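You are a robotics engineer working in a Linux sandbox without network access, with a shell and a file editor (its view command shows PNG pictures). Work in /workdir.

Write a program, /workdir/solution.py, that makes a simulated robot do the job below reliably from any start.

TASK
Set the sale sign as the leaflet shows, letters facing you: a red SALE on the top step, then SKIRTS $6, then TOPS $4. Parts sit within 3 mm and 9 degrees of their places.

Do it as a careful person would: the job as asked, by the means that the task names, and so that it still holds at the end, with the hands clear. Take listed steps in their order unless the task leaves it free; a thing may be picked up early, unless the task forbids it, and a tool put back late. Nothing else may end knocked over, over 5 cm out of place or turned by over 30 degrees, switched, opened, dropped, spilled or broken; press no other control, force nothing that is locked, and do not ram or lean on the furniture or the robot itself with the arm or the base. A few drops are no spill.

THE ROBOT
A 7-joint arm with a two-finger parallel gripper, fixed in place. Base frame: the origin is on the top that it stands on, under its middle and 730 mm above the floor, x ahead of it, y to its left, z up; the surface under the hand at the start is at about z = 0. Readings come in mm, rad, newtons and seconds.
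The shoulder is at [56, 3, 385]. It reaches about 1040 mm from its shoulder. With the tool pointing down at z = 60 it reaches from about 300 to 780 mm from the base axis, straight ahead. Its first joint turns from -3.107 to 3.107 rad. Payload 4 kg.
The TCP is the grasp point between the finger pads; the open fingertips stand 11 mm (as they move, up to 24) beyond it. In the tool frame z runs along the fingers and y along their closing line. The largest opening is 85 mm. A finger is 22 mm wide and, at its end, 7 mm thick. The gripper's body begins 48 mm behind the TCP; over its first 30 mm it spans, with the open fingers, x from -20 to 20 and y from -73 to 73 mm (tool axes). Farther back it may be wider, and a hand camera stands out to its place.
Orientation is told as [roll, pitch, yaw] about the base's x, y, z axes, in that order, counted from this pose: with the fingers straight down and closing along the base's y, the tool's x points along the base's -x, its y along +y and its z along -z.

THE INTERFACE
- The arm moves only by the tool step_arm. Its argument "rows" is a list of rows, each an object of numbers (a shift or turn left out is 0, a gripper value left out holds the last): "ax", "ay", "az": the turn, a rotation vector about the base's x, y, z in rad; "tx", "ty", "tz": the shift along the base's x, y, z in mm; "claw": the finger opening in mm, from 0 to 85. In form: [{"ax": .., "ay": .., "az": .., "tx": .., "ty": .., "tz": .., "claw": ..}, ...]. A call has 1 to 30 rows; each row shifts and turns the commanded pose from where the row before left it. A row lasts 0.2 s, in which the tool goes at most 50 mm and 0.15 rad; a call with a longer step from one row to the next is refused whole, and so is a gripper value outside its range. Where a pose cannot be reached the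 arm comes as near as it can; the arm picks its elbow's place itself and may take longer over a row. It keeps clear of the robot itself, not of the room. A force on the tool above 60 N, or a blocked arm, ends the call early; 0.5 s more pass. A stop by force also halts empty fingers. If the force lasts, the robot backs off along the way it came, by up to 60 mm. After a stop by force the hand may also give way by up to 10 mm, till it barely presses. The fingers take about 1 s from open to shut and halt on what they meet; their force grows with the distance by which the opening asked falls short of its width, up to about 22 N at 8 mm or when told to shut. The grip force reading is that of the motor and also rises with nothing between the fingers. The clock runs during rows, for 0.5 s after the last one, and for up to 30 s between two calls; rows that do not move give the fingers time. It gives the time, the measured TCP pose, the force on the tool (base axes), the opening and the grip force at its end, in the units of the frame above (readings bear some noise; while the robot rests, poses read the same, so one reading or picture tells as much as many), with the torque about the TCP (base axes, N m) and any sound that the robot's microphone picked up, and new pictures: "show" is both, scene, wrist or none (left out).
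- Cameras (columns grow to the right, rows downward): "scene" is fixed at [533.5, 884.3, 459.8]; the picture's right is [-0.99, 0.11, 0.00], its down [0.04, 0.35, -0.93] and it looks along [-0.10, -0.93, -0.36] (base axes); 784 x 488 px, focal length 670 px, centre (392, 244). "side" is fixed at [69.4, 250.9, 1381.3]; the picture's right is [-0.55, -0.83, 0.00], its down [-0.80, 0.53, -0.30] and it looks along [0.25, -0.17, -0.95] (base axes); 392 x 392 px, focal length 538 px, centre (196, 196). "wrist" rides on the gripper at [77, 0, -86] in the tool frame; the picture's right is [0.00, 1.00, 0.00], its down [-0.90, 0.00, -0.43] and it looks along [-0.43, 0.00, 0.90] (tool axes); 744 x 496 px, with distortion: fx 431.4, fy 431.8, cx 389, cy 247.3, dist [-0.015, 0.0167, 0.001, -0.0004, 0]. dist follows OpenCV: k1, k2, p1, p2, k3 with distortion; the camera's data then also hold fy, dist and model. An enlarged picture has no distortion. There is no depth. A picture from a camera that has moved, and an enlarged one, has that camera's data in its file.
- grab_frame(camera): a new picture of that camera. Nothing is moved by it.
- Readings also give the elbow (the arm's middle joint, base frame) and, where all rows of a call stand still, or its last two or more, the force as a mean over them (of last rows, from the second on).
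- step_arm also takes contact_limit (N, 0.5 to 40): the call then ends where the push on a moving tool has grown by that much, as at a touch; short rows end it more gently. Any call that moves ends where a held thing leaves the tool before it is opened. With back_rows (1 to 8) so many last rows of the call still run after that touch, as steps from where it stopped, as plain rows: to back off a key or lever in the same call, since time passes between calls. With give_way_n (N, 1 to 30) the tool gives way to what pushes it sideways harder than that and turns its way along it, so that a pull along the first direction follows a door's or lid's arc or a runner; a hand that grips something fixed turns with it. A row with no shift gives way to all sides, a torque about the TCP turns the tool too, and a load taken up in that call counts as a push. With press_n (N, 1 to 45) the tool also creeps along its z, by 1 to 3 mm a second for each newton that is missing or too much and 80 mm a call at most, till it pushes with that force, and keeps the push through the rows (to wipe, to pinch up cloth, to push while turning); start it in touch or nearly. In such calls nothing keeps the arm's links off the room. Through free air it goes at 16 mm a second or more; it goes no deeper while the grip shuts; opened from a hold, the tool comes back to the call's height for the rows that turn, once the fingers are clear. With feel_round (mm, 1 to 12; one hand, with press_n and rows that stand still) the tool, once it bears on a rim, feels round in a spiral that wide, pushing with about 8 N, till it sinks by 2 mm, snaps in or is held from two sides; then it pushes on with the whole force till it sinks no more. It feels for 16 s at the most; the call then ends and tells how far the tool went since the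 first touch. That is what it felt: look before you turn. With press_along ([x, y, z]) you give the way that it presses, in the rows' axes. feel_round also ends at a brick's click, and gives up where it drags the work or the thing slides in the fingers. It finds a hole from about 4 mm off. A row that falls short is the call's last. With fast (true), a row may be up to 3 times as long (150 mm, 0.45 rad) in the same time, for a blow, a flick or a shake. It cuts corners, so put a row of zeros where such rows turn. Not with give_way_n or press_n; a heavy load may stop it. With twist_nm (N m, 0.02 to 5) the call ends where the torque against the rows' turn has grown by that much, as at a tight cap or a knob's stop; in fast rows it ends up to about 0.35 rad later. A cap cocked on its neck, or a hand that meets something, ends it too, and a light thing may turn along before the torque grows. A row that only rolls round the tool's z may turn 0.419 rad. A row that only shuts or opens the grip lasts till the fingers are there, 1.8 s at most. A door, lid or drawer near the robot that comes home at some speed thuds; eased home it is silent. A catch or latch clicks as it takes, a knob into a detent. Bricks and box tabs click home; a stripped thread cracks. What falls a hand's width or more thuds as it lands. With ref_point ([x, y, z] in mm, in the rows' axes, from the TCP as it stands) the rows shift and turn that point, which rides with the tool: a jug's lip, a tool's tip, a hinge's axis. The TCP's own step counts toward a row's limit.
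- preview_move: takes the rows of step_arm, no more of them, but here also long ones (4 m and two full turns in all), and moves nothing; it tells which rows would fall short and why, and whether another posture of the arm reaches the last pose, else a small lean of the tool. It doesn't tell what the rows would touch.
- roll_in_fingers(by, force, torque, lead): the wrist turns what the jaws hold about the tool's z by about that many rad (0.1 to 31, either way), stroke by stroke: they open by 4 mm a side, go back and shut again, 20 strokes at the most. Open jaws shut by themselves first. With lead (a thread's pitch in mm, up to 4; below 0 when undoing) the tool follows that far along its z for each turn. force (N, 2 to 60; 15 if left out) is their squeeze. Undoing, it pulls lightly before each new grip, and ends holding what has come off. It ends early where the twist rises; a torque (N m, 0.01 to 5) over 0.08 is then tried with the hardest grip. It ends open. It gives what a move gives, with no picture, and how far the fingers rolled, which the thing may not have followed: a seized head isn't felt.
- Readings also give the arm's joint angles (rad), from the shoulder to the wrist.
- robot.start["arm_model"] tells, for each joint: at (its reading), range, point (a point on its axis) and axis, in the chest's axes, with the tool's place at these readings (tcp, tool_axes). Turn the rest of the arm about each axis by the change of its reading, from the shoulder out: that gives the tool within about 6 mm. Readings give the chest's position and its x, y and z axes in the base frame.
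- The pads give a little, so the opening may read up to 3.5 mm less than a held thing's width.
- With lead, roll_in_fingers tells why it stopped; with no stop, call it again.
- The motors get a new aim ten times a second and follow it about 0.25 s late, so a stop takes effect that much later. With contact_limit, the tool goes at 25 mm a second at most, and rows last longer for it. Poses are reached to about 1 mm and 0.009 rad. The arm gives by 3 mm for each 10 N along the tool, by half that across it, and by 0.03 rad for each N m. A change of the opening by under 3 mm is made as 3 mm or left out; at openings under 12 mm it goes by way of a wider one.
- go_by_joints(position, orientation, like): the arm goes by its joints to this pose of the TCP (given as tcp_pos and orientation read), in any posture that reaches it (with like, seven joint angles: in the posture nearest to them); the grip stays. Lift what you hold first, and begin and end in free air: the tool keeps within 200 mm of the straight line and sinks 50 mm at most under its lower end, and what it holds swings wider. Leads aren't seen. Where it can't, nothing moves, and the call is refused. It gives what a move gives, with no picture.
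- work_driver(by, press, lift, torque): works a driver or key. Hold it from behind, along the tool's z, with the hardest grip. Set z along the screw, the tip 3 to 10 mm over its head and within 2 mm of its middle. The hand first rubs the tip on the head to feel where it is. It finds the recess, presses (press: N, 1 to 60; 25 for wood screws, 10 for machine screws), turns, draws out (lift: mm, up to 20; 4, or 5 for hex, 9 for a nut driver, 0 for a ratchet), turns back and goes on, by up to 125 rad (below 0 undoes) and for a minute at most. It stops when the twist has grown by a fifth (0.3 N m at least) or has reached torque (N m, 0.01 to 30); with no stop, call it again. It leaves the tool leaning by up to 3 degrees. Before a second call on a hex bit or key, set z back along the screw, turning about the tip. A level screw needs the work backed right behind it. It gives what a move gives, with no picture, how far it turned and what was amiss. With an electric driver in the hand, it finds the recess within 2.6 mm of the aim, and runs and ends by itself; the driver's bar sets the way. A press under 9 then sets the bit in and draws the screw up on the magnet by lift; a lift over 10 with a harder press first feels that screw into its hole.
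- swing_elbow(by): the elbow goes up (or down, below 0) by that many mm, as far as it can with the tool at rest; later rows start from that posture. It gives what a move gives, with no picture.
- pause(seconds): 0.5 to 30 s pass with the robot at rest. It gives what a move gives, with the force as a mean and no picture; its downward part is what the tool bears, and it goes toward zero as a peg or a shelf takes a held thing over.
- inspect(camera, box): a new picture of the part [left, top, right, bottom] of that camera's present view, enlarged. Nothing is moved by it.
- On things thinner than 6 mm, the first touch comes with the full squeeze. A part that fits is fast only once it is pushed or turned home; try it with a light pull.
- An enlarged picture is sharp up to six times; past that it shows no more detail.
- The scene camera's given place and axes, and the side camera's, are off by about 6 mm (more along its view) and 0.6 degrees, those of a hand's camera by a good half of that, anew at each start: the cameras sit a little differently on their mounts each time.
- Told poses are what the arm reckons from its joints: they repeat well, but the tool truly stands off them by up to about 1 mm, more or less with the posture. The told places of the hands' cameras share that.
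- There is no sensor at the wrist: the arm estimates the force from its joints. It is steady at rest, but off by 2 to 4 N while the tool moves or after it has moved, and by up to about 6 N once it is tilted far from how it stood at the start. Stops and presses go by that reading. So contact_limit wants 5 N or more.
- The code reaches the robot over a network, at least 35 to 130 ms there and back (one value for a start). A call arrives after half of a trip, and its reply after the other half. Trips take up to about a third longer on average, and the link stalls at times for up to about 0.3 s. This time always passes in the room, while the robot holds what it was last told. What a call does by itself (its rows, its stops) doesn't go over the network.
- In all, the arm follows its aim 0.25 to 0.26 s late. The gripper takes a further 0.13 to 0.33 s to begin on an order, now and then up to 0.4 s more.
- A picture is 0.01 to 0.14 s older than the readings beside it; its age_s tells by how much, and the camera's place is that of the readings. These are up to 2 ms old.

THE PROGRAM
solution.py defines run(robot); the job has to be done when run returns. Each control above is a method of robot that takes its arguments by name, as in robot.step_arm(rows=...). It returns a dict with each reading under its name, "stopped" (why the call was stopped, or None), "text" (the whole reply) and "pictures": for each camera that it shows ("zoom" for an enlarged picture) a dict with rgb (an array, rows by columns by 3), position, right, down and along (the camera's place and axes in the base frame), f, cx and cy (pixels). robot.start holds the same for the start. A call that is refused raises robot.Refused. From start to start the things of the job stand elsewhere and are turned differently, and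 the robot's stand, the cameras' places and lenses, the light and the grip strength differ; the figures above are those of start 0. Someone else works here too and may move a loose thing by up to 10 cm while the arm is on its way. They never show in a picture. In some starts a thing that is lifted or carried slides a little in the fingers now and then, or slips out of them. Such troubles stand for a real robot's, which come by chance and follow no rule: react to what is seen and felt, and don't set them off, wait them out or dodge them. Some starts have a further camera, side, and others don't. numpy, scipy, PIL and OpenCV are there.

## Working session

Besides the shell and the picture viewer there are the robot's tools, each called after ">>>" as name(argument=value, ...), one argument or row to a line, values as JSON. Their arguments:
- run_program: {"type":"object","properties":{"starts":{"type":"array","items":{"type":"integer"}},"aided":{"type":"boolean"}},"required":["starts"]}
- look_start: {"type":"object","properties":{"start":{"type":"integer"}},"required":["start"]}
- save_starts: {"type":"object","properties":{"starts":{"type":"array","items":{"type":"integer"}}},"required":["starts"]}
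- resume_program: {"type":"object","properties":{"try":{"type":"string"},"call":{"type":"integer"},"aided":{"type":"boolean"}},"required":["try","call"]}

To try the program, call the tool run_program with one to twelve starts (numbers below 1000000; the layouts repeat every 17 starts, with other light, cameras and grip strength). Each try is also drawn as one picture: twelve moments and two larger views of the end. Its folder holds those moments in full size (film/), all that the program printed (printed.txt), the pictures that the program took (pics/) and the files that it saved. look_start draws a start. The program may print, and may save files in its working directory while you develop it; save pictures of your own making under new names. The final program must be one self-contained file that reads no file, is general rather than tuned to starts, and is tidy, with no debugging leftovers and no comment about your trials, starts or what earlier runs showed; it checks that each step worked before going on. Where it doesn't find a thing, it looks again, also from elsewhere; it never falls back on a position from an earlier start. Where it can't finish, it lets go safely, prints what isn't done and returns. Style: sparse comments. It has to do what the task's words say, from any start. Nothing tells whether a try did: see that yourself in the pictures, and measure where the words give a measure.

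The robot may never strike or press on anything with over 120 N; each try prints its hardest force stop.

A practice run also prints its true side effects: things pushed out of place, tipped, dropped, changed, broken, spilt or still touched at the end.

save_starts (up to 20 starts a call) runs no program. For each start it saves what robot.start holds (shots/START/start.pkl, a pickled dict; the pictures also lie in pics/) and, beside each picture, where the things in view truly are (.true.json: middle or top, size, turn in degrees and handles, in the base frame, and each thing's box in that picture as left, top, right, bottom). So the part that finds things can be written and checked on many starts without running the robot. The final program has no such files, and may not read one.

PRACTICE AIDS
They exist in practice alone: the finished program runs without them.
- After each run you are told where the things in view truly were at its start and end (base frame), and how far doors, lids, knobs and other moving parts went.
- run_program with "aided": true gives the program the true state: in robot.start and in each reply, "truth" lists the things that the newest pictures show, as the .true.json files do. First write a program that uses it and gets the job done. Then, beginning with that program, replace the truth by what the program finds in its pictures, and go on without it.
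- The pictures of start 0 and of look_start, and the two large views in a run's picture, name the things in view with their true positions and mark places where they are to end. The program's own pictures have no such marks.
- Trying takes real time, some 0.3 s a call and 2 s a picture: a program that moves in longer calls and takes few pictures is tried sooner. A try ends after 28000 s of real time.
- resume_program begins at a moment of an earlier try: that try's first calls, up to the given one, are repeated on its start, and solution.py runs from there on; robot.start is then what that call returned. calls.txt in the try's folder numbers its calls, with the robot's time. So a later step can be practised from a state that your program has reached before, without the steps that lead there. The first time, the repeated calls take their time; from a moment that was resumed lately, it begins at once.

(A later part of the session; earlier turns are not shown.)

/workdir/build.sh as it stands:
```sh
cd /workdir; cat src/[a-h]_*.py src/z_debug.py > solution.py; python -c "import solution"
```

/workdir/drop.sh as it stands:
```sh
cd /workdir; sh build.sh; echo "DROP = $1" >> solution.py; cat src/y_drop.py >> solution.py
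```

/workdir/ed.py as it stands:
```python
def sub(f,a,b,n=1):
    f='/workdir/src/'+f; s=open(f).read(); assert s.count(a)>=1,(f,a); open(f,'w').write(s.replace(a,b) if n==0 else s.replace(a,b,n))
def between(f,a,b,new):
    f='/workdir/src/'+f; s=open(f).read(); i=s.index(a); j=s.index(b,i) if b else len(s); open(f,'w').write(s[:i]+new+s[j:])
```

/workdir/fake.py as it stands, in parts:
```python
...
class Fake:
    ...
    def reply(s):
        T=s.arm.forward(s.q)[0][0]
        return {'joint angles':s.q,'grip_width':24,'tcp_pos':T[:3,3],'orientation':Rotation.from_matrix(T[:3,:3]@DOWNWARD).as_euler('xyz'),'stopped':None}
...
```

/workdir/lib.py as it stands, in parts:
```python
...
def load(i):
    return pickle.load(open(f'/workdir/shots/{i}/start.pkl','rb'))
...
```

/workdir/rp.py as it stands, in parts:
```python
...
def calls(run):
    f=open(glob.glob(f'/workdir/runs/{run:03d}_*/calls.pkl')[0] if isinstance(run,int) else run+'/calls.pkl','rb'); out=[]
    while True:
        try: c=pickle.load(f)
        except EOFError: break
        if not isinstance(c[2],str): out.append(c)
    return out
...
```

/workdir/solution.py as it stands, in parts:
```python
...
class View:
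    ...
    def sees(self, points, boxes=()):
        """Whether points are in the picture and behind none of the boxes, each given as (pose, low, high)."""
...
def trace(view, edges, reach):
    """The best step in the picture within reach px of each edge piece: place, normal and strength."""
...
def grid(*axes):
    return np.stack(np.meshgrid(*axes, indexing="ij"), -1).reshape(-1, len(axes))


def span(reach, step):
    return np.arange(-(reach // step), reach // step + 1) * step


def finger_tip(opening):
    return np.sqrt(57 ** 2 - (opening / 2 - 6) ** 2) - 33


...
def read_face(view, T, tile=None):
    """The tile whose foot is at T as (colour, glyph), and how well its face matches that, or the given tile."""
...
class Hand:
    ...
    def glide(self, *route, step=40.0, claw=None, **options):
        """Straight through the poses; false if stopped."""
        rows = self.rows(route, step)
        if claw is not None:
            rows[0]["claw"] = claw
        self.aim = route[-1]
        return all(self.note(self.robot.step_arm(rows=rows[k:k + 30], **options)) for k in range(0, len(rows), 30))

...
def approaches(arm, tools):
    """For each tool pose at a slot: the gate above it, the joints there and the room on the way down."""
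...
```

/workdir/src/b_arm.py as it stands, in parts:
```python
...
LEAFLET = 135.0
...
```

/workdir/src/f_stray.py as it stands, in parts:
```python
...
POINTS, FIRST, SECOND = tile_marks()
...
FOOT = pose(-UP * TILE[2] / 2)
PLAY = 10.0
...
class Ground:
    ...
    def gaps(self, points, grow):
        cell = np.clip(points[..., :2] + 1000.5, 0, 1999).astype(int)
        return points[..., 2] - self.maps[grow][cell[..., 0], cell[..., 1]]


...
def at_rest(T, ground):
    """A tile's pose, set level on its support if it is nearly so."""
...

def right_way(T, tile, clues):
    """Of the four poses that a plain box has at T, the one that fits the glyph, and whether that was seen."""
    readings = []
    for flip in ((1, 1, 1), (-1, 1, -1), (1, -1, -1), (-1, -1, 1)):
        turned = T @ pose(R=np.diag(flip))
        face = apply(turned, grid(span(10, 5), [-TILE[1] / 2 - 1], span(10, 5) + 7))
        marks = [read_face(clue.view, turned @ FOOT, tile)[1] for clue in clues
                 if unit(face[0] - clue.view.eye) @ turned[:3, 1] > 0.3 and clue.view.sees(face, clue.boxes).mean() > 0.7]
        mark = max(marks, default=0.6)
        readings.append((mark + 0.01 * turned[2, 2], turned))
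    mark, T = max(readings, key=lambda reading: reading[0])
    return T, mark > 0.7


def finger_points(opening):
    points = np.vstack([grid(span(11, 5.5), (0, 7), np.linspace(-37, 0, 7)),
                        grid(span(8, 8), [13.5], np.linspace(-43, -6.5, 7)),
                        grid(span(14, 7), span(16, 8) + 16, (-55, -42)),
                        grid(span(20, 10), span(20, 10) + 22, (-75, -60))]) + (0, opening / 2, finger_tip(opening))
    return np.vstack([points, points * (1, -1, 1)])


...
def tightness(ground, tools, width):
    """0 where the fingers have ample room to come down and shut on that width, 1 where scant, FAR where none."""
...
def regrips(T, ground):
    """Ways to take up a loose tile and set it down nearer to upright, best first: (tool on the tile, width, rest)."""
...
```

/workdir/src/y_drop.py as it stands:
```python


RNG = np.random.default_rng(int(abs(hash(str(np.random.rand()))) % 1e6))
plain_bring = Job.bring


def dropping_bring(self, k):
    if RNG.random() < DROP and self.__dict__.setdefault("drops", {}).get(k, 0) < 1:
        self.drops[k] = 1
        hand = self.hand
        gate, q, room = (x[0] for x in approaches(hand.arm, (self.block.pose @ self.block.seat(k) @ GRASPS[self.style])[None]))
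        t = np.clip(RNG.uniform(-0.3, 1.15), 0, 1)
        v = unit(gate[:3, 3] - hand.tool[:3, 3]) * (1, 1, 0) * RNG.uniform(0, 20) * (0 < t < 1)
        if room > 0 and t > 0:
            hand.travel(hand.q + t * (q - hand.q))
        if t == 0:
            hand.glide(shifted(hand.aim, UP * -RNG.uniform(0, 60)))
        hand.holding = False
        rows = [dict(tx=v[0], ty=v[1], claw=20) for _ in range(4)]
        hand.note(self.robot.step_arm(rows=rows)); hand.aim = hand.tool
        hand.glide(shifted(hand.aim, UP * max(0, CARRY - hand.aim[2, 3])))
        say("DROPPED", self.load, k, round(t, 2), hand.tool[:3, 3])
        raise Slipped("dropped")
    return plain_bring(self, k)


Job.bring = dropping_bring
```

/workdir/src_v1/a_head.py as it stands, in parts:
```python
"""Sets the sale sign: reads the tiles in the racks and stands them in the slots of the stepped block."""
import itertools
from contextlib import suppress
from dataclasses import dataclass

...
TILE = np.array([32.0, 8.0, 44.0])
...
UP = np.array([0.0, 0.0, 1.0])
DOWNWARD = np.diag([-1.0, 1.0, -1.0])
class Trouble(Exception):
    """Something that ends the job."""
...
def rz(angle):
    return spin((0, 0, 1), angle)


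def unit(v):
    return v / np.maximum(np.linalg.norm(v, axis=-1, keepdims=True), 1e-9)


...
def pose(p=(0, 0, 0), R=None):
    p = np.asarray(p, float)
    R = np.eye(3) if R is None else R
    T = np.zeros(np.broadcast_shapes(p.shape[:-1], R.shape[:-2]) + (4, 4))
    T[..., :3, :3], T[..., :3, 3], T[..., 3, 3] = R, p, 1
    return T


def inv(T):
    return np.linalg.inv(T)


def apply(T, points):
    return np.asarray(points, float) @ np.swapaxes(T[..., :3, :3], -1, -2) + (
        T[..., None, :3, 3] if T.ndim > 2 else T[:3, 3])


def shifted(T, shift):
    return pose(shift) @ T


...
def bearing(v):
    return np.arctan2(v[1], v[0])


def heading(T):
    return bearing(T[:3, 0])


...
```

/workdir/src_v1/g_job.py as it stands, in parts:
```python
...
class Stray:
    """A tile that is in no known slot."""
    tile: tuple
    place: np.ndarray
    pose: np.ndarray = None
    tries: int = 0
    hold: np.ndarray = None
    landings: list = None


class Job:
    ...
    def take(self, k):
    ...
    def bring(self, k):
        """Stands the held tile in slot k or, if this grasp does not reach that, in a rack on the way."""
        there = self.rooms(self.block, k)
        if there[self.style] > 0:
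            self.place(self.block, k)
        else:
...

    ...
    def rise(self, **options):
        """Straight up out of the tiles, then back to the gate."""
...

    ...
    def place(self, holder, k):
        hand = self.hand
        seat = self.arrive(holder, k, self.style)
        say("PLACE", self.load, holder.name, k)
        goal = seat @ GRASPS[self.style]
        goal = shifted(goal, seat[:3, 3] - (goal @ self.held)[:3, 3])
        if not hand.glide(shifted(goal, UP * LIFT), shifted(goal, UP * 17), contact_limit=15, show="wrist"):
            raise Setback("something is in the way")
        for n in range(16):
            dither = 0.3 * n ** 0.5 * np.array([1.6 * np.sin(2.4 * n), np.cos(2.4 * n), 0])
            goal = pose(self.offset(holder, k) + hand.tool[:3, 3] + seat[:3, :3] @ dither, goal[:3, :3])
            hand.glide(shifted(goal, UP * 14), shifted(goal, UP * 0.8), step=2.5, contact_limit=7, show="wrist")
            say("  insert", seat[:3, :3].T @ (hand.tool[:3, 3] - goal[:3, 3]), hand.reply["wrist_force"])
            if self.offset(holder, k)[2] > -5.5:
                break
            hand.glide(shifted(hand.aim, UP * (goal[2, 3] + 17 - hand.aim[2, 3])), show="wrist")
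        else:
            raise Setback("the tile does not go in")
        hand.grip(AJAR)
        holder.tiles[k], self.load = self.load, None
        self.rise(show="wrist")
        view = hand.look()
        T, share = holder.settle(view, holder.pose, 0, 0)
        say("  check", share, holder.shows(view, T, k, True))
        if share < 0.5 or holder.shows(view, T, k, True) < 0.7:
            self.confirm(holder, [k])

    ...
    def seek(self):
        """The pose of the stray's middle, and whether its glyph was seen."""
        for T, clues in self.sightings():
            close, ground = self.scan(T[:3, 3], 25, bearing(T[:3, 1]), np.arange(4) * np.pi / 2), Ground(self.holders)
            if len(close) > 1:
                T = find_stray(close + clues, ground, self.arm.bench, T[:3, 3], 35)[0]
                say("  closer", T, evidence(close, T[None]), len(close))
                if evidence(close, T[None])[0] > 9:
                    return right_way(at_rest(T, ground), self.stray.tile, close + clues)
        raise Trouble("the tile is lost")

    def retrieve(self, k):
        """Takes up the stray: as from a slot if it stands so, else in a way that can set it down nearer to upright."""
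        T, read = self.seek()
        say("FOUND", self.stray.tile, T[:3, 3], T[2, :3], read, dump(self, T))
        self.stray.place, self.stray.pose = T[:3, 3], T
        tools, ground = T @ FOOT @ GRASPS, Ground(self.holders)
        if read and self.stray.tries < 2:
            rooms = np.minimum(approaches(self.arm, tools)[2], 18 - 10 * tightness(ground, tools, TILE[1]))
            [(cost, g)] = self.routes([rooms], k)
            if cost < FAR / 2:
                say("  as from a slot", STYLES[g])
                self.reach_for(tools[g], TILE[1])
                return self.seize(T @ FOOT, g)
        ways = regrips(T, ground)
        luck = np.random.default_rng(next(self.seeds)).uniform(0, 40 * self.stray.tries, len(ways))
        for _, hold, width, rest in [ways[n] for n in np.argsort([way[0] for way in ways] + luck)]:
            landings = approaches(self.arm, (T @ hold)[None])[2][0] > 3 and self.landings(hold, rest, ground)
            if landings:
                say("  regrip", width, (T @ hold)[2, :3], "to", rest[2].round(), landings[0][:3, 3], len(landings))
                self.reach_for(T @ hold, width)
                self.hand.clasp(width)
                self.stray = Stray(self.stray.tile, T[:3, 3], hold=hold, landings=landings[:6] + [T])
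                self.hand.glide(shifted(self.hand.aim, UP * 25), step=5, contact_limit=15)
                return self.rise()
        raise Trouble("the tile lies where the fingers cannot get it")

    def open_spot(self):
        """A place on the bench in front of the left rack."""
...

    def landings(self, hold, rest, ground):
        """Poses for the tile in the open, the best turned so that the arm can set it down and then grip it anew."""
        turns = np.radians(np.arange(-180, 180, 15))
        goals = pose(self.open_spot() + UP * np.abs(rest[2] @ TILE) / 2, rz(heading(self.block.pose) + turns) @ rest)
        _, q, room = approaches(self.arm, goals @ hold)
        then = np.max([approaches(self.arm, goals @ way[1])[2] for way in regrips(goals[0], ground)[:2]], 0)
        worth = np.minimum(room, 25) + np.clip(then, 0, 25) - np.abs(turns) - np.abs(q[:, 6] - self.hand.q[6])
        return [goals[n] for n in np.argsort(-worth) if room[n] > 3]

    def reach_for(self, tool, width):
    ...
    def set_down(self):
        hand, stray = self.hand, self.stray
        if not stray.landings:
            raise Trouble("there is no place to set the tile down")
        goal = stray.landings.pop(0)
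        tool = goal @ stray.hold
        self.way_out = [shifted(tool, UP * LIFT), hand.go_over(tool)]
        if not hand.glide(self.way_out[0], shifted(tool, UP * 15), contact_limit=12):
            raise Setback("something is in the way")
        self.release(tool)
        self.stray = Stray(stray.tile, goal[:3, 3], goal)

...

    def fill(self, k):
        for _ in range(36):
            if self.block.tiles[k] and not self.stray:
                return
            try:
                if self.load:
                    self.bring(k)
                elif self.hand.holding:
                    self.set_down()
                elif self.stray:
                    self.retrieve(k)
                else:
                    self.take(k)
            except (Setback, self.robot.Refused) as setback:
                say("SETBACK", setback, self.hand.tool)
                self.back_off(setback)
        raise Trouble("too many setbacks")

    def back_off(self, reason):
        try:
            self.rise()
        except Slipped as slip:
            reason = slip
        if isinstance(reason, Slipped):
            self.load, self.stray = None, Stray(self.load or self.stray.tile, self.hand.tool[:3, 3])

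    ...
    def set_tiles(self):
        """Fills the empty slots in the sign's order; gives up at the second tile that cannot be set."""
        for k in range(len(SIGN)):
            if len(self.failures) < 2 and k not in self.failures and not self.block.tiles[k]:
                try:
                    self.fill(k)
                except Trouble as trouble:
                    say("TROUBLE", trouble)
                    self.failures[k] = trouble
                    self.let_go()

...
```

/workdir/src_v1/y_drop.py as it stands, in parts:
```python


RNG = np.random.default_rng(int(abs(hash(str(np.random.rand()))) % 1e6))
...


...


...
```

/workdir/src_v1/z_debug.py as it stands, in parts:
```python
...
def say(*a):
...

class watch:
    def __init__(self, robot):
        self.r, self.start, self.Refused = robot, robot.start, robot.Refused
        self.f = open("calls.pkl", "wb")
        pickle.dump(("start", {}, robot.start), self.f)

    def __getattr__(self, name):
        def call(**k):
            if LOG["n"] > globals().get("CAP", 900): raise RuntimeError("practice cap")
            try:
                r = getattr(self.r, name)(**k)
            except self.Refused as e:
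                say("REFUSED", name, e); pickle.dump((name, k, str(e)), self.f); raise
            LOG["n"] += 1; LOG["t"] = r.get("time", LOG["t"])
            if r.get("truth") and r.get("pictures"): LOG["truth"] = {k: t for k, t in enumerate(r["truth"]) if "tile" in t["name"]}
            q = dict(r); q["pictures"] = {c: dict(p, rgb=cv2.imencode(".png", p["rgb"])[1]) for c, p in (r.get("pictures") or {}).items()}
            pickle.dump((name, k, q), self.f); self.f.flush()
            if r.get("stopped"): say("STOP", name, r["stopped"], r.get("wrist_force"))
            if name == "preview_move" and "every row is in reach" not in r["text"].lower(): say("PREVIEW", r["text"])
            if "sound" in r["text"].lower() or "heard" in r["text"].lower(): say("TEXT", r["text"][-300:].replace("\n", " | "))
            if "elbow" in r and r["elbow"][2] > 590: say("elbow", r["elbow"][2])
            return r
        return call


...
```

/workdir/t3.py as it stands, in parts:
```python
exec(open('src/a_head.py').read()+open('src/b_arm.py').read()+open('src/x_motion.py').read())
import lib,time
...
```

View /workdir/v/a.png

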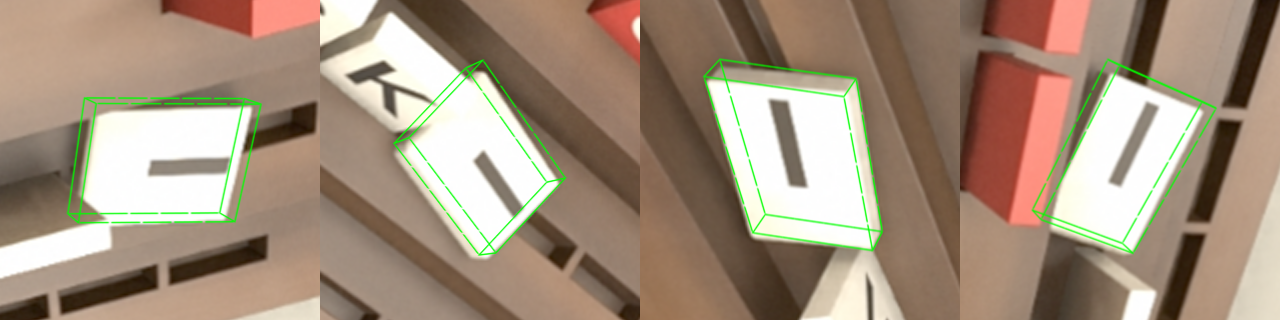

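```bash
cd /workdir; python - <<'E'
from ed import *
sub('a_head.py','import itertools\n','import itertools\nfrom collections import Counter\n')
between('f_stray.py','def right_way(','def finger_points(','''def right_way(T, stray, clues):
    """Of the four poses that a plain box has at T, the one that fits the glyph, and whether that is sure."""
    readings = []
    for flip in ((1, 1, 1), (-1, 1, -1), (1, -1, -1), (-1, -1, 1)):
        turned = T @ pose(R=np.diag(flip))
        face = apply(turned, grid(span(10, 5), [-TILE[1] / 2 - 1], span(10, 5) + 7))
        marks = [read_face(clue.view, turned @ FOOT, stray.tile)[1] for clue in clues
                 if unit(face[0] - clue.view.eye) @ turned[:3, 1] > 0.3 and clue.view.sees(face, clue.boxes).mean() > 0.7]
        as_left = stray.pose is not None and np.trace(turned[:3, :3].T @ stray.pose[:3, :3]) > 2.5
        readings.append((max(marks, default=0.6) + 0.01 * turned[2, 2] + as_left * (0.15 if stray.read else 0.03), turned))
    mark, T = max(readings, key=lambda reading: reading[0])
    return T, mark > 0.7


''')
sub('g_job.py','''    pose: np.ndarray = None
    tries: int = 0
''','''    pose: np.ndarray = None
    read: bool = False
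    tries: int = 0
''')
sub('g_job.py','right_way(at_rest(T, ground), self.stray.tile, close + clues)','right_way(at_rest(T, ground), self.stray, close + clues)')
sub('g_job.py','''        self.stray.place, self.stray.pose = T[:3, 3], T
''','''        self.stray.place, self.stray.pose, self.stray.read = T[:3, 3], T, read
        _, y, z = apply(inv(self.arm.bench), T[:3, 3])
        self.arm.leaflet = max(LEAFLET, y - 0.6 * z + 25)
''')
sub('g_job.py','''self.stray = Stray(self.stray.tile, T[:3, 3], hold=hold, landings=landings[:6] + [T])''','''self.stray.hold, self.stray.landings = hold, landings[:6] + [T]''')
sub('g_job.py','''        raise Trouble("the tile lies where the fingers cannot get it")

''','''        self.drag(T, ground)

    def drag(self, T, ground):
        """Slides the stray, with the fingertips on top of it, to where it can be gripped."""
        hand, turns = self.hand, rz(np.radians(range(0, 360, 15)))
        goals = [goal for goal in shifted(T, 22 * turns[:, :, 0]) if ground.gaps(apply(goal, POINTS), -2).min() > -2]
        goals = [(way[0], goal) for goal in goals for way in regrips(goal, ground)[:3]
                 if approaches(self.arm, (goal @ way[1])[None])[2][0] > 3]
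        tools = pose(T[:3, 3] + UP * (np.abs(T[2, :3]) @ TILE / 2 + finger_tip(PLAY) + 3), turns @ DOWNWARD)
        rooms = np.minimum(approaches(self.arm, tools)[2], 18 - 10 * tightness(ground, tools, 0))
        if not goals or rooms.max() < 3 or self.stray.tries > 6:
            raise Trouble("the tile lies where the fingers cannot get it")
        goal = min(goals, key=lambda g: g[0])[1]
        say("  drag", goal[:3, 3] - T[:3, 3], len(goals))
        self.reach_for(tools[rooms.argmax()], 0)
        hand.glide(*[hand.aim] * 8, shifted(hand.aim, goal[:3, 3] - T[:3, 3]), step=2, press_n=6)
        say("  dragged", hand.tool, hand.reply["wrist_force"], hand.reply["text"])
        hand.aim, self.stray.pose = hand.tool, goal
        self.rise()

''')
sub('g_job.py','''        """Poses for the tile in the open, the best turned so that the arm can set it down and then grip it anew."""
        turns = np.radians(np.arange(-180, 180, 15))
        goals = pose(self.open_spot() + UP * np.abs(rest[2] @ TILE) / 2, rz(heading(self.block.pose) + turns) @ rest)
''','''        """Poses for the tile in the open; the best face away from the robot and let it grip anew."""
        spot, turns = self.open_spot(), np.radians(np.arange(-180, 180, 15))
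        outward = bearing(spot - self.arm.shoulder) + np.pi / 2
        goals = pose(spot + UP * np.abs(rest[2] @ TILE) / 2, rz(outward + turns) @ rest)
''')
sub('g_job.py','np.clip(then, 0, 25) - np.abs(turns) -','np.clip(then, 0, 25) - 3 * np.abs(turns) -')
sub('g_job.py','self.stray = Stray(stray.tile, goal[:3, 3], goal)','self.stray = Stray(stray.tile, goal[:3, 3], goal, stray.read)')
between('g_job.py','    def fill(self, k):','    def back_off(','''    def fill(self, k):
        setbacks = Counter()
        for _ in range(36):
            if self.block.tiles[k] and not self.stray:
                return
            try:
                if self.load:
                    self.bring(k)
                elif self.hand.holding:
                    self.set_down()
                elif self.stray:
                    self.retrieve(k)
                else:
                    self.take(k)
            except (Setback, self.robot.Refused) as setback:
                say("SETBACK", setback, self.hand.tool)
                self.back_off(setback)
                setbacks[str(setback)] += not isinstance(setback, Blocked)
                if setbacks[str(setback)] > 4:
                    raise
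            finally:
                self.arm.leaflet = LEAFLET
        raise Trouble("too many setbacks")

''')
sub('g_job.py','''                except Trouble as trouble:
                    say("TROUBLE", trouble)''','''                except (Trouble, self.robot.Refused) as trouble:
                    say("TROUBLE", trouble)''')
sub('g_job.py','for n in range(16):','for n in range(10):')
sub('z_debug.py','raise RuntimeError("practice cap")','raise Capped()')
sub('z_debug.py','class watch:','class Capped(Exception):\n    pass\n\n\nclass watch:')
E
cat >> src/z_debug.py <<'E'


plain_run = run


def run(robot):
    try:
        plain_run(robot)
    except Capped:
        print("practice cap")
E
cat > src/y_resume.py <<'E'


def run(robot):
    n, tile, T, off, bench, hs = STATE
    robot.start.update(FIRST_START)
    job = Job(watch(robot))
    job.hand.offset, job.arm.bench = off, bench
    for h, (P, tiles) in zip(job.holders, hs):
        h.pose, h.tiles = P, tiles
    job.stray = Stray(tile, T[:3, 3], T if KNOWN else None)
    try:
        job.fill(job.block.tiles.index(None))
    except Capped:
        print("practice cap")
E
cat > mkres.py <<'E'
import sys,pickle,os
run,found=sys.argv[1:3]; known=sys.argv[3]
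os.system('sh build.sh')
st=pickle.load(open(f'runs/{run}/found{found}.pkl','rb'))
first=pickle.load(open(f'runs/{run}/calls.pkl','rb'))[2]
first={k:first[k] for k in ('arm_model','chest position','chest axes')}
if len(sys.argv)>4: st=list(st); exec(sys.argv[4])
open('solution.py','a').write('\nCAP=250\nKNOWN=%s\nSTATE=pickle.loads(%r)\nFIRST_START=pickle.loads(%r)\n'%(known,pickle.dumps(st),pickle.dumps(first))+open('src/y_resume.py').read())
E
grep -c "" runs/018_start61/calls.txt; sed -n 221,226p runs/018_start61/calls.txt; grep -E "^22[2-4] " runs/018_start61/log.txt | cut -c1-80; python mkres.py 018_start61 0223 True; python -c "import solution"; grep -c "insert" runs/011*/log.txt
```

```text
601
221 434.0 s grab_frame
222 437.2 s go_by_joints
223 437.3 s grab_frame
224 452.9 s go_by_joints
225 452.9 s preview_move
226 453.0 s grab_frame
223 437s   closer [490.36 25.30 42.45 | 76.5 -50.5 -59.8] [12.91] 4
223 437s FOUND ('white', 'I') [490.36  25.3   42.45] [ 0.07 -1.    0.07] True [(
223 437s TROUBLE the tile lies where the fingers cannot get it
223 437s TAKE ('white', 'R') left rack 2 for 7 [0 1] -18.00
runs/011_start17/log.txt:23
runs/011_start18/log.txt:24
runs/011_start21/log.txt:41
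runs/011_start22/log.txt:19
runs/011_start23/log.txt:19
runs/011_start24/log.txt:24
runs/011_start25/log.txt:114
runs/011_start26/log.txt:18
runs/011_start27/log.txt:22
runs/011_start28/log.txt:23
runs/011_start29/log.txt:18
runs/011_start30/log.txt:26
```

```bash
cd /workdir; python - <<'E'
import glob,collections
for r in ('011','012','013','014','015','016','017','018'):
    c=collections.Counter()
    for f in glob.glob(f'runs/{r}_*/log.txt'):
        n=0
        for l in open(f):
            if 'PLACE' in l:
                if n: c[n]+=1
                n=0
            n+='insert' in l
        if n: c[n]+=1
    print(r,sorted(c.items()))
E
```

```text
011 [(1, 185), (2, 9), (3, 6), (4, 2), (5, 2), (6, 2), (10, 12)]
012 []
013 []
014 []
015 [(1, 61), (2, 2), (4, 1), (16, 4)]
016 []
017 [(1, 24), (2, 2)]
018 [(1, 27), (2, 3), (5, 1), (7, 1), (16, 8)]
```

>>> resume_program(
  try="018_start61",
  call=223,
  aided=true,
)

```text
start 61: the program ran to its end; ended at 688 s after 96 calls; force stops 0; side effects: none; picture: runs/020_start61/film.png
truly, at the start (base frame, mm): sign block middle [435.0, -12.0, 28.0], turned -147.0 degrees; letter tile middle [172.0, -149.0, 27.0], turned -135.0 degrees; letter tile middle [213.0, -190.0, 27.0], turned -135.0 degrees; letter tile middle [183.0, -220.0, 27.0], turned -135.0 degrees; letter tile middle [254.0, -231.0, 27.0], turned -135.0 degrees; letter tile middle [685.0, 198.0, 27.0], turned -140.0 degrees; letter tile middle [680.0, 270.0, 27.0], turned -140.0 degrees; letter tile middle [718.0, 226.0, 27.0], turned -140.0 degrees; letter tile middle [577.0, 259.0, 27.0], turned -140.0 degrees; letter tile middle [111.0, -210.0, 27.0], turned -135.0 degrees; letter tile middle [544.0, 232.0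, 27.0], turned -140.0 degrees; price tile middle [244.0, -159.0, 27.0], turned -135.0 degrees; price tile middle [582.0, 187.0, 27.0], turned -140.0 degrees; letter tile middle [652.0, 171.0, 27.0], turned -140.0 degrees; letter tile middle [203.0, -118.0, 27.0], turned -135.0 degrees; letter tile middle [224.0, -261.0, 27.0], turned -135.0 degrees
truly, at the end (base frame, mm): sign block middle [435.0, -12.0, 28.0], turned -147.0 degrees; letter tile middle [508.0, -23.0, 67.0], turned -147.0 degrees; letter tile middle [477.0, -43.0, 67.0], turned -146.0 degrees; letter tile middle [447.0, -63.0, 67.0], turned -146.0 degrees; letter tile middle [416.0, -84.0, 67.0], turned -147.0 degrees; letter tile middle [685.0, 198.0, 27.0], turned -140.0 degrees; letter tile middle [526.0, 49.0, 47.0], turned -147.0 degrees; letter tile middle [495.0, 28.0, 47.0], turned -147.0 degrees; letter tile middle [577.0, 259.0, 27.0], turned -140.0 degrees; letter tile middle [111.0, -209.0, 27.0], turned -135.0 degrees; letter tile middle [557.0, 68.0, 47.0], turned -147.0 degrees; price tile middle [243.0, -159.0, 27.0], turned -135.0 degrees; price tile middle [582.0, 187.0, 27.0], turned -140.0 degrees; letter tile middle [652.0, 171.0, 27.0], turned -140.0 degrees; letter tile middle [202.0, -118.0, 27.0], turned -135.0 degrees; letter tile middle [224.0, -261.0, 27.0], turned -135.0 degrees
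```

```bash
cd /workdir; sed 's/  */ /g' runs/020_start61/log.txt | grep -v "gauge\|track\|elbow" | cut -c1-260
```

```text
8 451s closer [491.33 26.31 41.99 | 58.9 85.0 81.9] [17.79] 4
8 451s FOUND ('white', 'I') [491.33 26.31 40. ] [-0. -1. 0.] True [('err', [0.3, 1.3, 0.0], 90)]
8 451s drag [-5.69 21.25 0. ] 17
15 490s dragged [486.40 46.90 67.60 | 0.3 179.9 -0.4] [-0.2, -2.7, 5.1] time: 489.5
tcp_pos: [486.4, 46.9, 67.6]
orientation: [-0.004, -0.002, -0.003]
wrist_force: [-0.2, -2.7, 5.1]
wrist_torque: [0.2, -0.27, 0.09]
grip_width: 9.5
gripper_force: 0.0
joint angles: [0.869, 1.36, 1.361, 1.955, -1.445, 1.297, -2.098]
joints allow a turn about the tool's z of: [0.873, -5.236]
chest position: [-0.1, -0.1, 384.8]
chest axes: [[1.0, 0.0, 0.0001], [0.0, 1.0, 0.0], [-0.0001, 0.0, 1.0]]
25 506s closer [484.98 45.96 42.32 | 59.2 85.0 82.5] [18.67] 4
25 506s FOUND ('white', 'I') [484.98 45.96 40. ] [-0. -1. 0.] True [('err', [-1.0, 1.0, 0.0], 90)]
25 506s regrip 32.00 [-0.26 -0. -0.97] to [-0. -1. 0.] [341.27 378.17 4. ] 24
32 535s grip 32.00 37.00
38 549s set down [0.03 0.79 0.17] [0.3, 3.0, 6.3]
49 565s closer [341.80 378.82 5.40 | 24.5 115.8 115.3] [21.64] 4
49 565s FOUND ('white', 'I') [341.8 378.82 4. ] [ 0. -1. 0.] True [('err', [0.8, -0.2, 0.0], 90)]
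49 565s regrip 32.00 [-0.71 0. -0.71] to [0. 0. 1.] [341.27 378.17 22. ] 15
57 596s grip 32.00 36.60
64 619s set down [ 0.61 0.42 -0.65] [0.0, -2.9, 3.3]
77 642s closer [340.50 376.86 23.39 | -0.4 1.3 98.3] [18.67] 4
77 642s FOUND ('white', 'I') [340.5 376.86 22. ] [-0. 0. 1.] True [('err', [-1.5, -1.1, 0.0], 0)]
77 642s as from a slot [0 1]
84 664s grip 7.90 36.50
92 679s PLACE ('white', 'I') block 6
93 683s tile [-1.32 -0.36 17.05 | -0.1 0.5 0.0]
94 685s insert [-0.06 0.31 0.7 ] [-0.8, 0.1, 1.1]
94 685s tile [-0.07 0.11 0.41 | -0.1 -0.1 0.1]
96 688s check 0.87 1.00
```

```bash
cd /workdir; sed -i 's/for n in range(10):/for n in range(12):/' src/g_job.py; sed -i 's/, hand.reply\["wrist_force"\], hand.reply\["text"\])/, hand.reply["wrist_force"])/' src/g_job.py
python mkres.py 018_start43 0243 False "
import numpy as np
L=[['wC','y\$','wR','wS','wK','y5','wN','y6','wI','wS','wT',None],['wO',None,'y4','wT','y\$',None,'rL','wS','y3','rE','wP',None]]
L=[[t and ({'w':'white','y':'yellow','r':'red'}[t[0]],t[1]) for t in l] for l in L]
st[5]=[(st[5][0][0],[('red','S')]+[None]*17),(st[5][1][0],L[0]),(st[5][2][0],L[1])]
st[1]=('red','A'); st[2]=np.eye(4); st[2][:3,3]=(420.3,15.9,166.9)
"; python -c "import solution"
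```

```text
(no output)
```

>>> resume_program(
  try="018_start43",
  call=49,
  aided=true,
)

```text
start 43: the program ran to its end; ended at 347 s after 96 calls; force stops 0; side effects: none; picture: runs/021_start43/film.png
truly, at the start (base frame, mm): sign block middle [395.0, 158.0, 28.0], turned -94.0 degrees; letter tile middle [255.0, -133.0, 27.0], turned -89.0 degrees; letter tile middle [313.0, -132.0, 27.0], turned -89.0 degrees; letter tile middle [314.0, -175.0, 27.0], turned -89.0 degrees; letter tile middle [371.0, -131.0, 27.0], turned -89.0 degrees; letter tile middle [388.0, 476.0, 27.0], turned -90.0 degrees; letter tile middle [330.0, 518.0, 27.0], turned -90.0 degrees; letter tile middle [388.0, 519.0, 27.0], turned -90.0 degrees; letter tile middle [272.0, 432.0, 27.0], turned -90.0 degrees; letter tile middle [256.0, -219.0, 27.0], turned -89.0 degrees; letter tile middle [272.0, 389.0, 27.0], turned -90.0 degrees; price tile middle [312.0, -89.0, 27.0], turned -89.0 degrees; price tile middle [330.0, 389.0, 27.0], turned -90.0 degrees; letter tile middle [388.0, 433.0, 27.0], turned -90.0 degrees; letter tile middle [254.0, -90.0, 27.0], turned -89.0 degrees; letter tile middle [372.0, -174.0, 27.0], turned -89.0 degrees
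truly, at the end (base frame, mm): sign block middle [395.0, 158.0, 28.0], turned -94.0 degrees; letter tile middle [448.0, 210.0, 67.0], turned -94.0 degrees; letter tile middle [446.0, 173.0, 67.0], turned -94.0 degrees; letter tile middle [314.0, -175.0, 27.0], turned -89.0 degrees; letter tile middle [371.0, -131.0, 27.0], turned -89.0 degrees; letter tile middle [388.0, 476.0, 27.0], turned -90.0 degrees; letter tile middle [330.0, 518.0, 27.0], turned -90.0 degrees; letter tile middle [388.0, 519.0, 27.0], turned -90.0 degrees; letter tile middle [272.0, 432.0, 27.0], turned -90.0 degrees; letter tile middle [256.0, -219.0, 27.0], turned -89.0 degrees; letter tile middle [272.0, 389.0, 27.0], turned -90.0 degrees; price tile middle [312.0, -89.0, 27.0], turned -89.0 degrees; price tile middle [330.0, 389.0, 27.0], turned -90.0 degrees; letter tile middle [388.0, 433.0, 27.0], turned -90.0 degrees; letter tile middle [254.0, -90.0, 27.0], turned -89.0 degrees; letter tile middle [372.0, -174.0, 27.0], turned -89.0 degrees
```

```bash
cd /workdir; sed 's/  */ /g' runs/021_start43/log.txt | grep -v "gauge\|track\|elbow" | cut -c1-200
python mkres.py 018_start55 0145 False "
import numpy as np
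st[5][0][1][2]=('red','L'); st[5][2][1][9]=None
st[1]=('red','E'); st[2]=np.eye(4); st[2][:3,3]=(335.8,-246,165)
print(st[5][0][1],st[5][2][1])
"; python -c "import solution"
```

```text
2 101s locate block [-0.85 -1.20 -0.78 | 0.1 -0.0 0.1] 0.99
4 105s locate right rack [0.46 -2.25 -0.94 | -0.1 0.1 -0.1] 0.97
15 132s sighting [420.3 15.9 0. ] [478.18 -64.98 4.56 | 63.1 82.9 83.1] [17.6]
28 168s closer [477.54 -64.99 4.80 | 62.0 83.9 81.2] [26.97] 4
28 168s FOUND ('red', 'A') [477.54 -64.99 4. ] [ 0. -1. 0.] True [('err', [-0.5, 0.0, 0.0], 90)]
28 168s regrip 44.00 [-0. 0. -1.] to [-0. -1. 0.] [ 76.53 486.1 4. ] 24
34 193s grip 44.10 22.60
42 214s set down [-0.13 0.2 0.09] [0.9, -1.3, 3.6]
51 231s closer [77.17 485.79 4.50 | 93.0 8.6 9.7] [19.47] 3
51 231s FOUND ('red', 'A') [ 77.17 485.79 4. ] [-0. -1. -0.] True [('err', [1.2, -0.2, 0.0], 90)]
51 231s regrip 32.00 [-0.71 -0. -0.71] to [0. 0. 1.] [ 76.53 486.1 22. ] 9
58 257s grip 31.90 22.50
65 282s set down [0.27 0.53 1.45] [-0.3, 0.5, 3.3]
78 311s closer [77.34 487.08 22.40 | -0.4 2.2 132.4] [21.77] 4
78 311s FOUND ('red', 'A') [ 77.34 487.08 22. ] [-0. 0. 1.] True [('err', [0.3, 0.1, 0.0], 0)]
78 311s as from a slot [0 1]
85 329s grip 8.00 22.90
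92 339s PLACE ('red', 'A') block 1
93 342s tile [0.12 0.50 17.25 | 0.1 0.3 0.1]
94 344s insert [0.15 0.6 0.75] [-1.2, -1.1, -0.4]
94 344s tile [-0.21 0.81 0.73 | 0.1 0.4 0.1]
96 347s check 0.96 1.00
[('red', 'S'), ('red', 'A'), ('red', 'L'), None, None, None, None, None, None, None, None, None, None, None, None, None, None, None] [('white', 'O'), None, ('yellow', '4'), ('white', 'T'), ('yellow', '$'), None, None, ('white', 'S'), ('yellow', '3'), None, ('white', 'P'), None]
```

>>> resume_program(
  try="018_start55",
  call=176,
  aided=true,
)

```text
start 55: the program ran to its end; ended at 861 s after 185 calls; force stops 0; side effects: none; picture: runs/022_start55/film.png
truly, at the start (base frame, mm): sign block middle [415.0, -82.0, 28.0], turned -131.0 degrees; letter tile middle [172.0, -219.0, 27.0], turned -135.0 degrees; letter tile middle [213.0, -260.0, 27.0], turned -135.0 degrees; letter tile middle [183.0, -291.0, 27.0], turned -135.0 degrees; letter tile middle [254.0, -301.0, 27.0], turned -135.0 degrees; letter tile middle [680.0, 123.0, 27.0], turned -141.0 degrees; letter tile middle [677.0, 195.0, 27.0], turned -141.0 degrees; letter tile middle [714.0, 150.0, 27.0], turned -141.0 degrees; letter tile middle [574.0, 186.0, 27.0], turned -141.0 degrees; letter tile middle [111.0, -280.0, 27.0], turned -135.0 degrees; letter tile middle [540.0, 158.0, 27.0], turned -141.0 degrees; price tile middle [244.0, -230.0, 27.0], turned -135.0 degrees; price tile middle [577.0, 113.0, 27.0], turned -141.0 degrees; letter tile middle [647.0, 96.0, 27.0], turned -141.0 degrees; letter tile middle [203.0, -189.0, 27.0], turned -135.0 degrees; letter tile middle [224.0, -332.0, 27.0], turned -135.0 degrees
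truly, at the end (base frame, mm): sign block middle [415.0, -82.0, 28.0], turned -131.0 degrees; letter tile middle [490.0, -73.0, 67.0], turned -131.0 degrees; letter tile middle [466.0, -101.0, 67.0], turned -131.0 degrees; letter tile middle [441.0, -129.0, 67.0], turned -131.0 degrees; letter tile middle [417.0, -156.0, 67.0], turned -131.0 degrees; letter tile middle [680.0, 123.0, 27.0], turned -141.0 degrees; letter tile middle [677.0, 195.0, 27.0], turned -141.0 degrees; letter tile middle [714.0, 150.0, 27.0], turned -141.0 degrees; letter tile middle [574.0, 186.0, 27.0], turned -141.0 degrees; letter tile middle [111.0, -280.0, 27.0], turned -135.0 degrees; letter tile middle [541.0, 159.0, 27.0], turned -141.0 degrees; price tile middle [244.0, -230.0, 27.0], turned -135.0 degrees; price tile middle [577.0, 113.0, 27.0], turned -141.0 degrees; letter tile middle [647.0, 96.0, 27.0], turned -141.0 degrees; letter tile middle [203.0, -189.0, 27.0], turned -135.0 degrees; letter tile middle [224.0, -332.0, 27.0], turned -135.0 degrees
```

```bash
cd /workdir; sed 's/  */ /g' runs/022_start55/log.txt | grep -v "gauge\|track\|elbow" | cut -c1-200
```

```text
2 372s locate block [0.23 0.22 -0.69 | -0.1 -0.1 -0.0] 0.93
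4 378s locate right rack [-0.04 -0.06 -0.88 | 0.1 -0.1 -0.0] 0.99
15 407s sighting [ 335.8 -246. 0. ] [380.48 -299.95 3.74 | 68.2 71.7 74.1] [16.58]
26 434s closer [380.09 -300.13 4.33 | -67.2 -73.5 71.7] [29.52] 4
26 434s FOUND ('red', 'E') [ 380.09 -300.13 4. ] [0. 1. 0.] False [('err', [0.1, -0.1, 0.0], 90)]
26 434s regrip 44.00 [ 0. 0. -1.] to [0. 1. 0.] [409.07 320.81 4. ] 24
34 469s grip 44.00 37.00
38 482s STOP go_by_joints the held thing left the tool; the commanded pose is now the measured one [0.6, -0.7, -0.9]
38 482s SETBACK the tile slipped out [513.80 69.20 164.50 | 161.7 -78.7 -0.5]
40 484s locate block [-0.13 -0.44 -0.79 | -0.1 -0.1 -0.0] 0.97
42 487s locate left rack [0.18 0.21 -0.68 | 0.0 0.1 -0.0] 0.99
50 509s sighting [513.8 69.2 0. ] [484.78 147.90 4.45 | 89.3 16.4 17.6] [19.96 2.46 2.34]
58 531s closer [484.27 148.27 4.77 | 24.2 -115.7 -115.5] [27.66] 4
58 531s FOUND ('red', 'E') [484.27 148.27 4. ] [0. 1. 0.] False [('err', [0.3, 0.3, 0.0], 90)]
58 531s regrip 44.00 [ 0. 0. -1.] to [0. 1. 0.] [409.07 320.81 4. ] 24
64 556s grip 44.00 36.70
70 570s set down [ 0.53 -0.11 0.09] [-1.6, -0.6, 4.5]
84 596s closer [409.39 318.76 2.99 | 72.4 67.7 65.0] [23.17] 4
84 596s FOUND ('red', 'E') [409.39 318.76 4. ] [-0. 1. -0.] False [('err', [-0.6, -1.2, 0.0], 90)]
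84 596s regrip 32.00 [ 0.71 -0. -0.71] to [0. 0. 1.] [409.07 320.81 22. ] 18
91 623s grip 31.90 37.10
98 647s set down [ 0.28 -0.1 0.35] [0.5, -1.7, 4.9]
111 674s closer [410.81 321.30 20.59 | 0.9 -1.7 147.7] [24.1] 4
111 674s FOUND ('red', 'E') [410.81 321.3 22. ] [-0. -0. -1.] True [('err', [0.8, 0.3, 0.0], 180)]
111 674s regrip 8.00 [ 0.71 -0. -0.71] to [-1. 0. 0.] [409.07 320.81 16. ] 18
118 702s grip 8.10 38.00
124 716s STOP step_arm stopped in row 3: the held thing left the tool; the commanded pose is now the measured one [1.4, -1.0, -1.3]
124 716s SETBACK the tile slipped out [420.80 308.60 78.00 | -138.9 61.0 57.7]
133 736s sighting [420.5 308.6 0. ] [424.54 280.16 2.55 | 85.8 34.6 36.0] [18.38]
141 757s closer [424.98 281.22 3.87 | 85.7 36.6 35.6] [28.48] 4
141 757s FOUND ('red', 'E') [424.98 281.22 4. ] [-0. -1. 0.] True [('err', [-0.0, 0.2, 0.0], 90)]
141 757s regrip 32.00 [-0.71 -0. -0.71] to [0. 0. 1.] [409.07 320.81 22. ] 16
147 783s grip 31.90 38.00
154 801s set down [-0.1 0. -1.05] [1.9, 0.4, 0.4]
167 822s closer [407.05 319.25 22.07 | 1.9 0.8 88.3] [23.36] 4
167 822s FOUND ('red', 'E') [407.05 319.25 22. ] [0. 0. 1.] True [('err', [0.0, 0.2, 0.0], 0)]
167 822s as from a slot [0 1]
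174 841s grip 8.10 38.60
181 852s PLACE ('red', 'E') block 3
182 856s tile [-0.02 0.69 16.34 | 0.1 0.2 0.3]
183 858s insert [-0.08 -0.32 0.43] [0.6, -0.1, 0.6]
183 858s tile [0.06 0.24 0.62 | 0.1 0.2 0.3]
185 861s check 0.93 1.00
```

```bash
cd /workdir; cat > src/y_blind.py <<'E'


plain_survey = Job.survey


def blind_survey(self):
    if RNG.random() < BLIND:
        self.robot.start = dict(self.robot.start, pictures={})
        say("NOTE blind survey")
    plain_survey(self)
    say("NOTE survey", *[h.pose for h in self.holders])


Job.survey = blind_survey
E
sh drop.sh 0.22; printf 'CAP = 800\nBLIND = 0.5\n' >> solution.py; cat src/y_blind.py >> solution.py; python -c "import solution"
```

```text
(no output)
```

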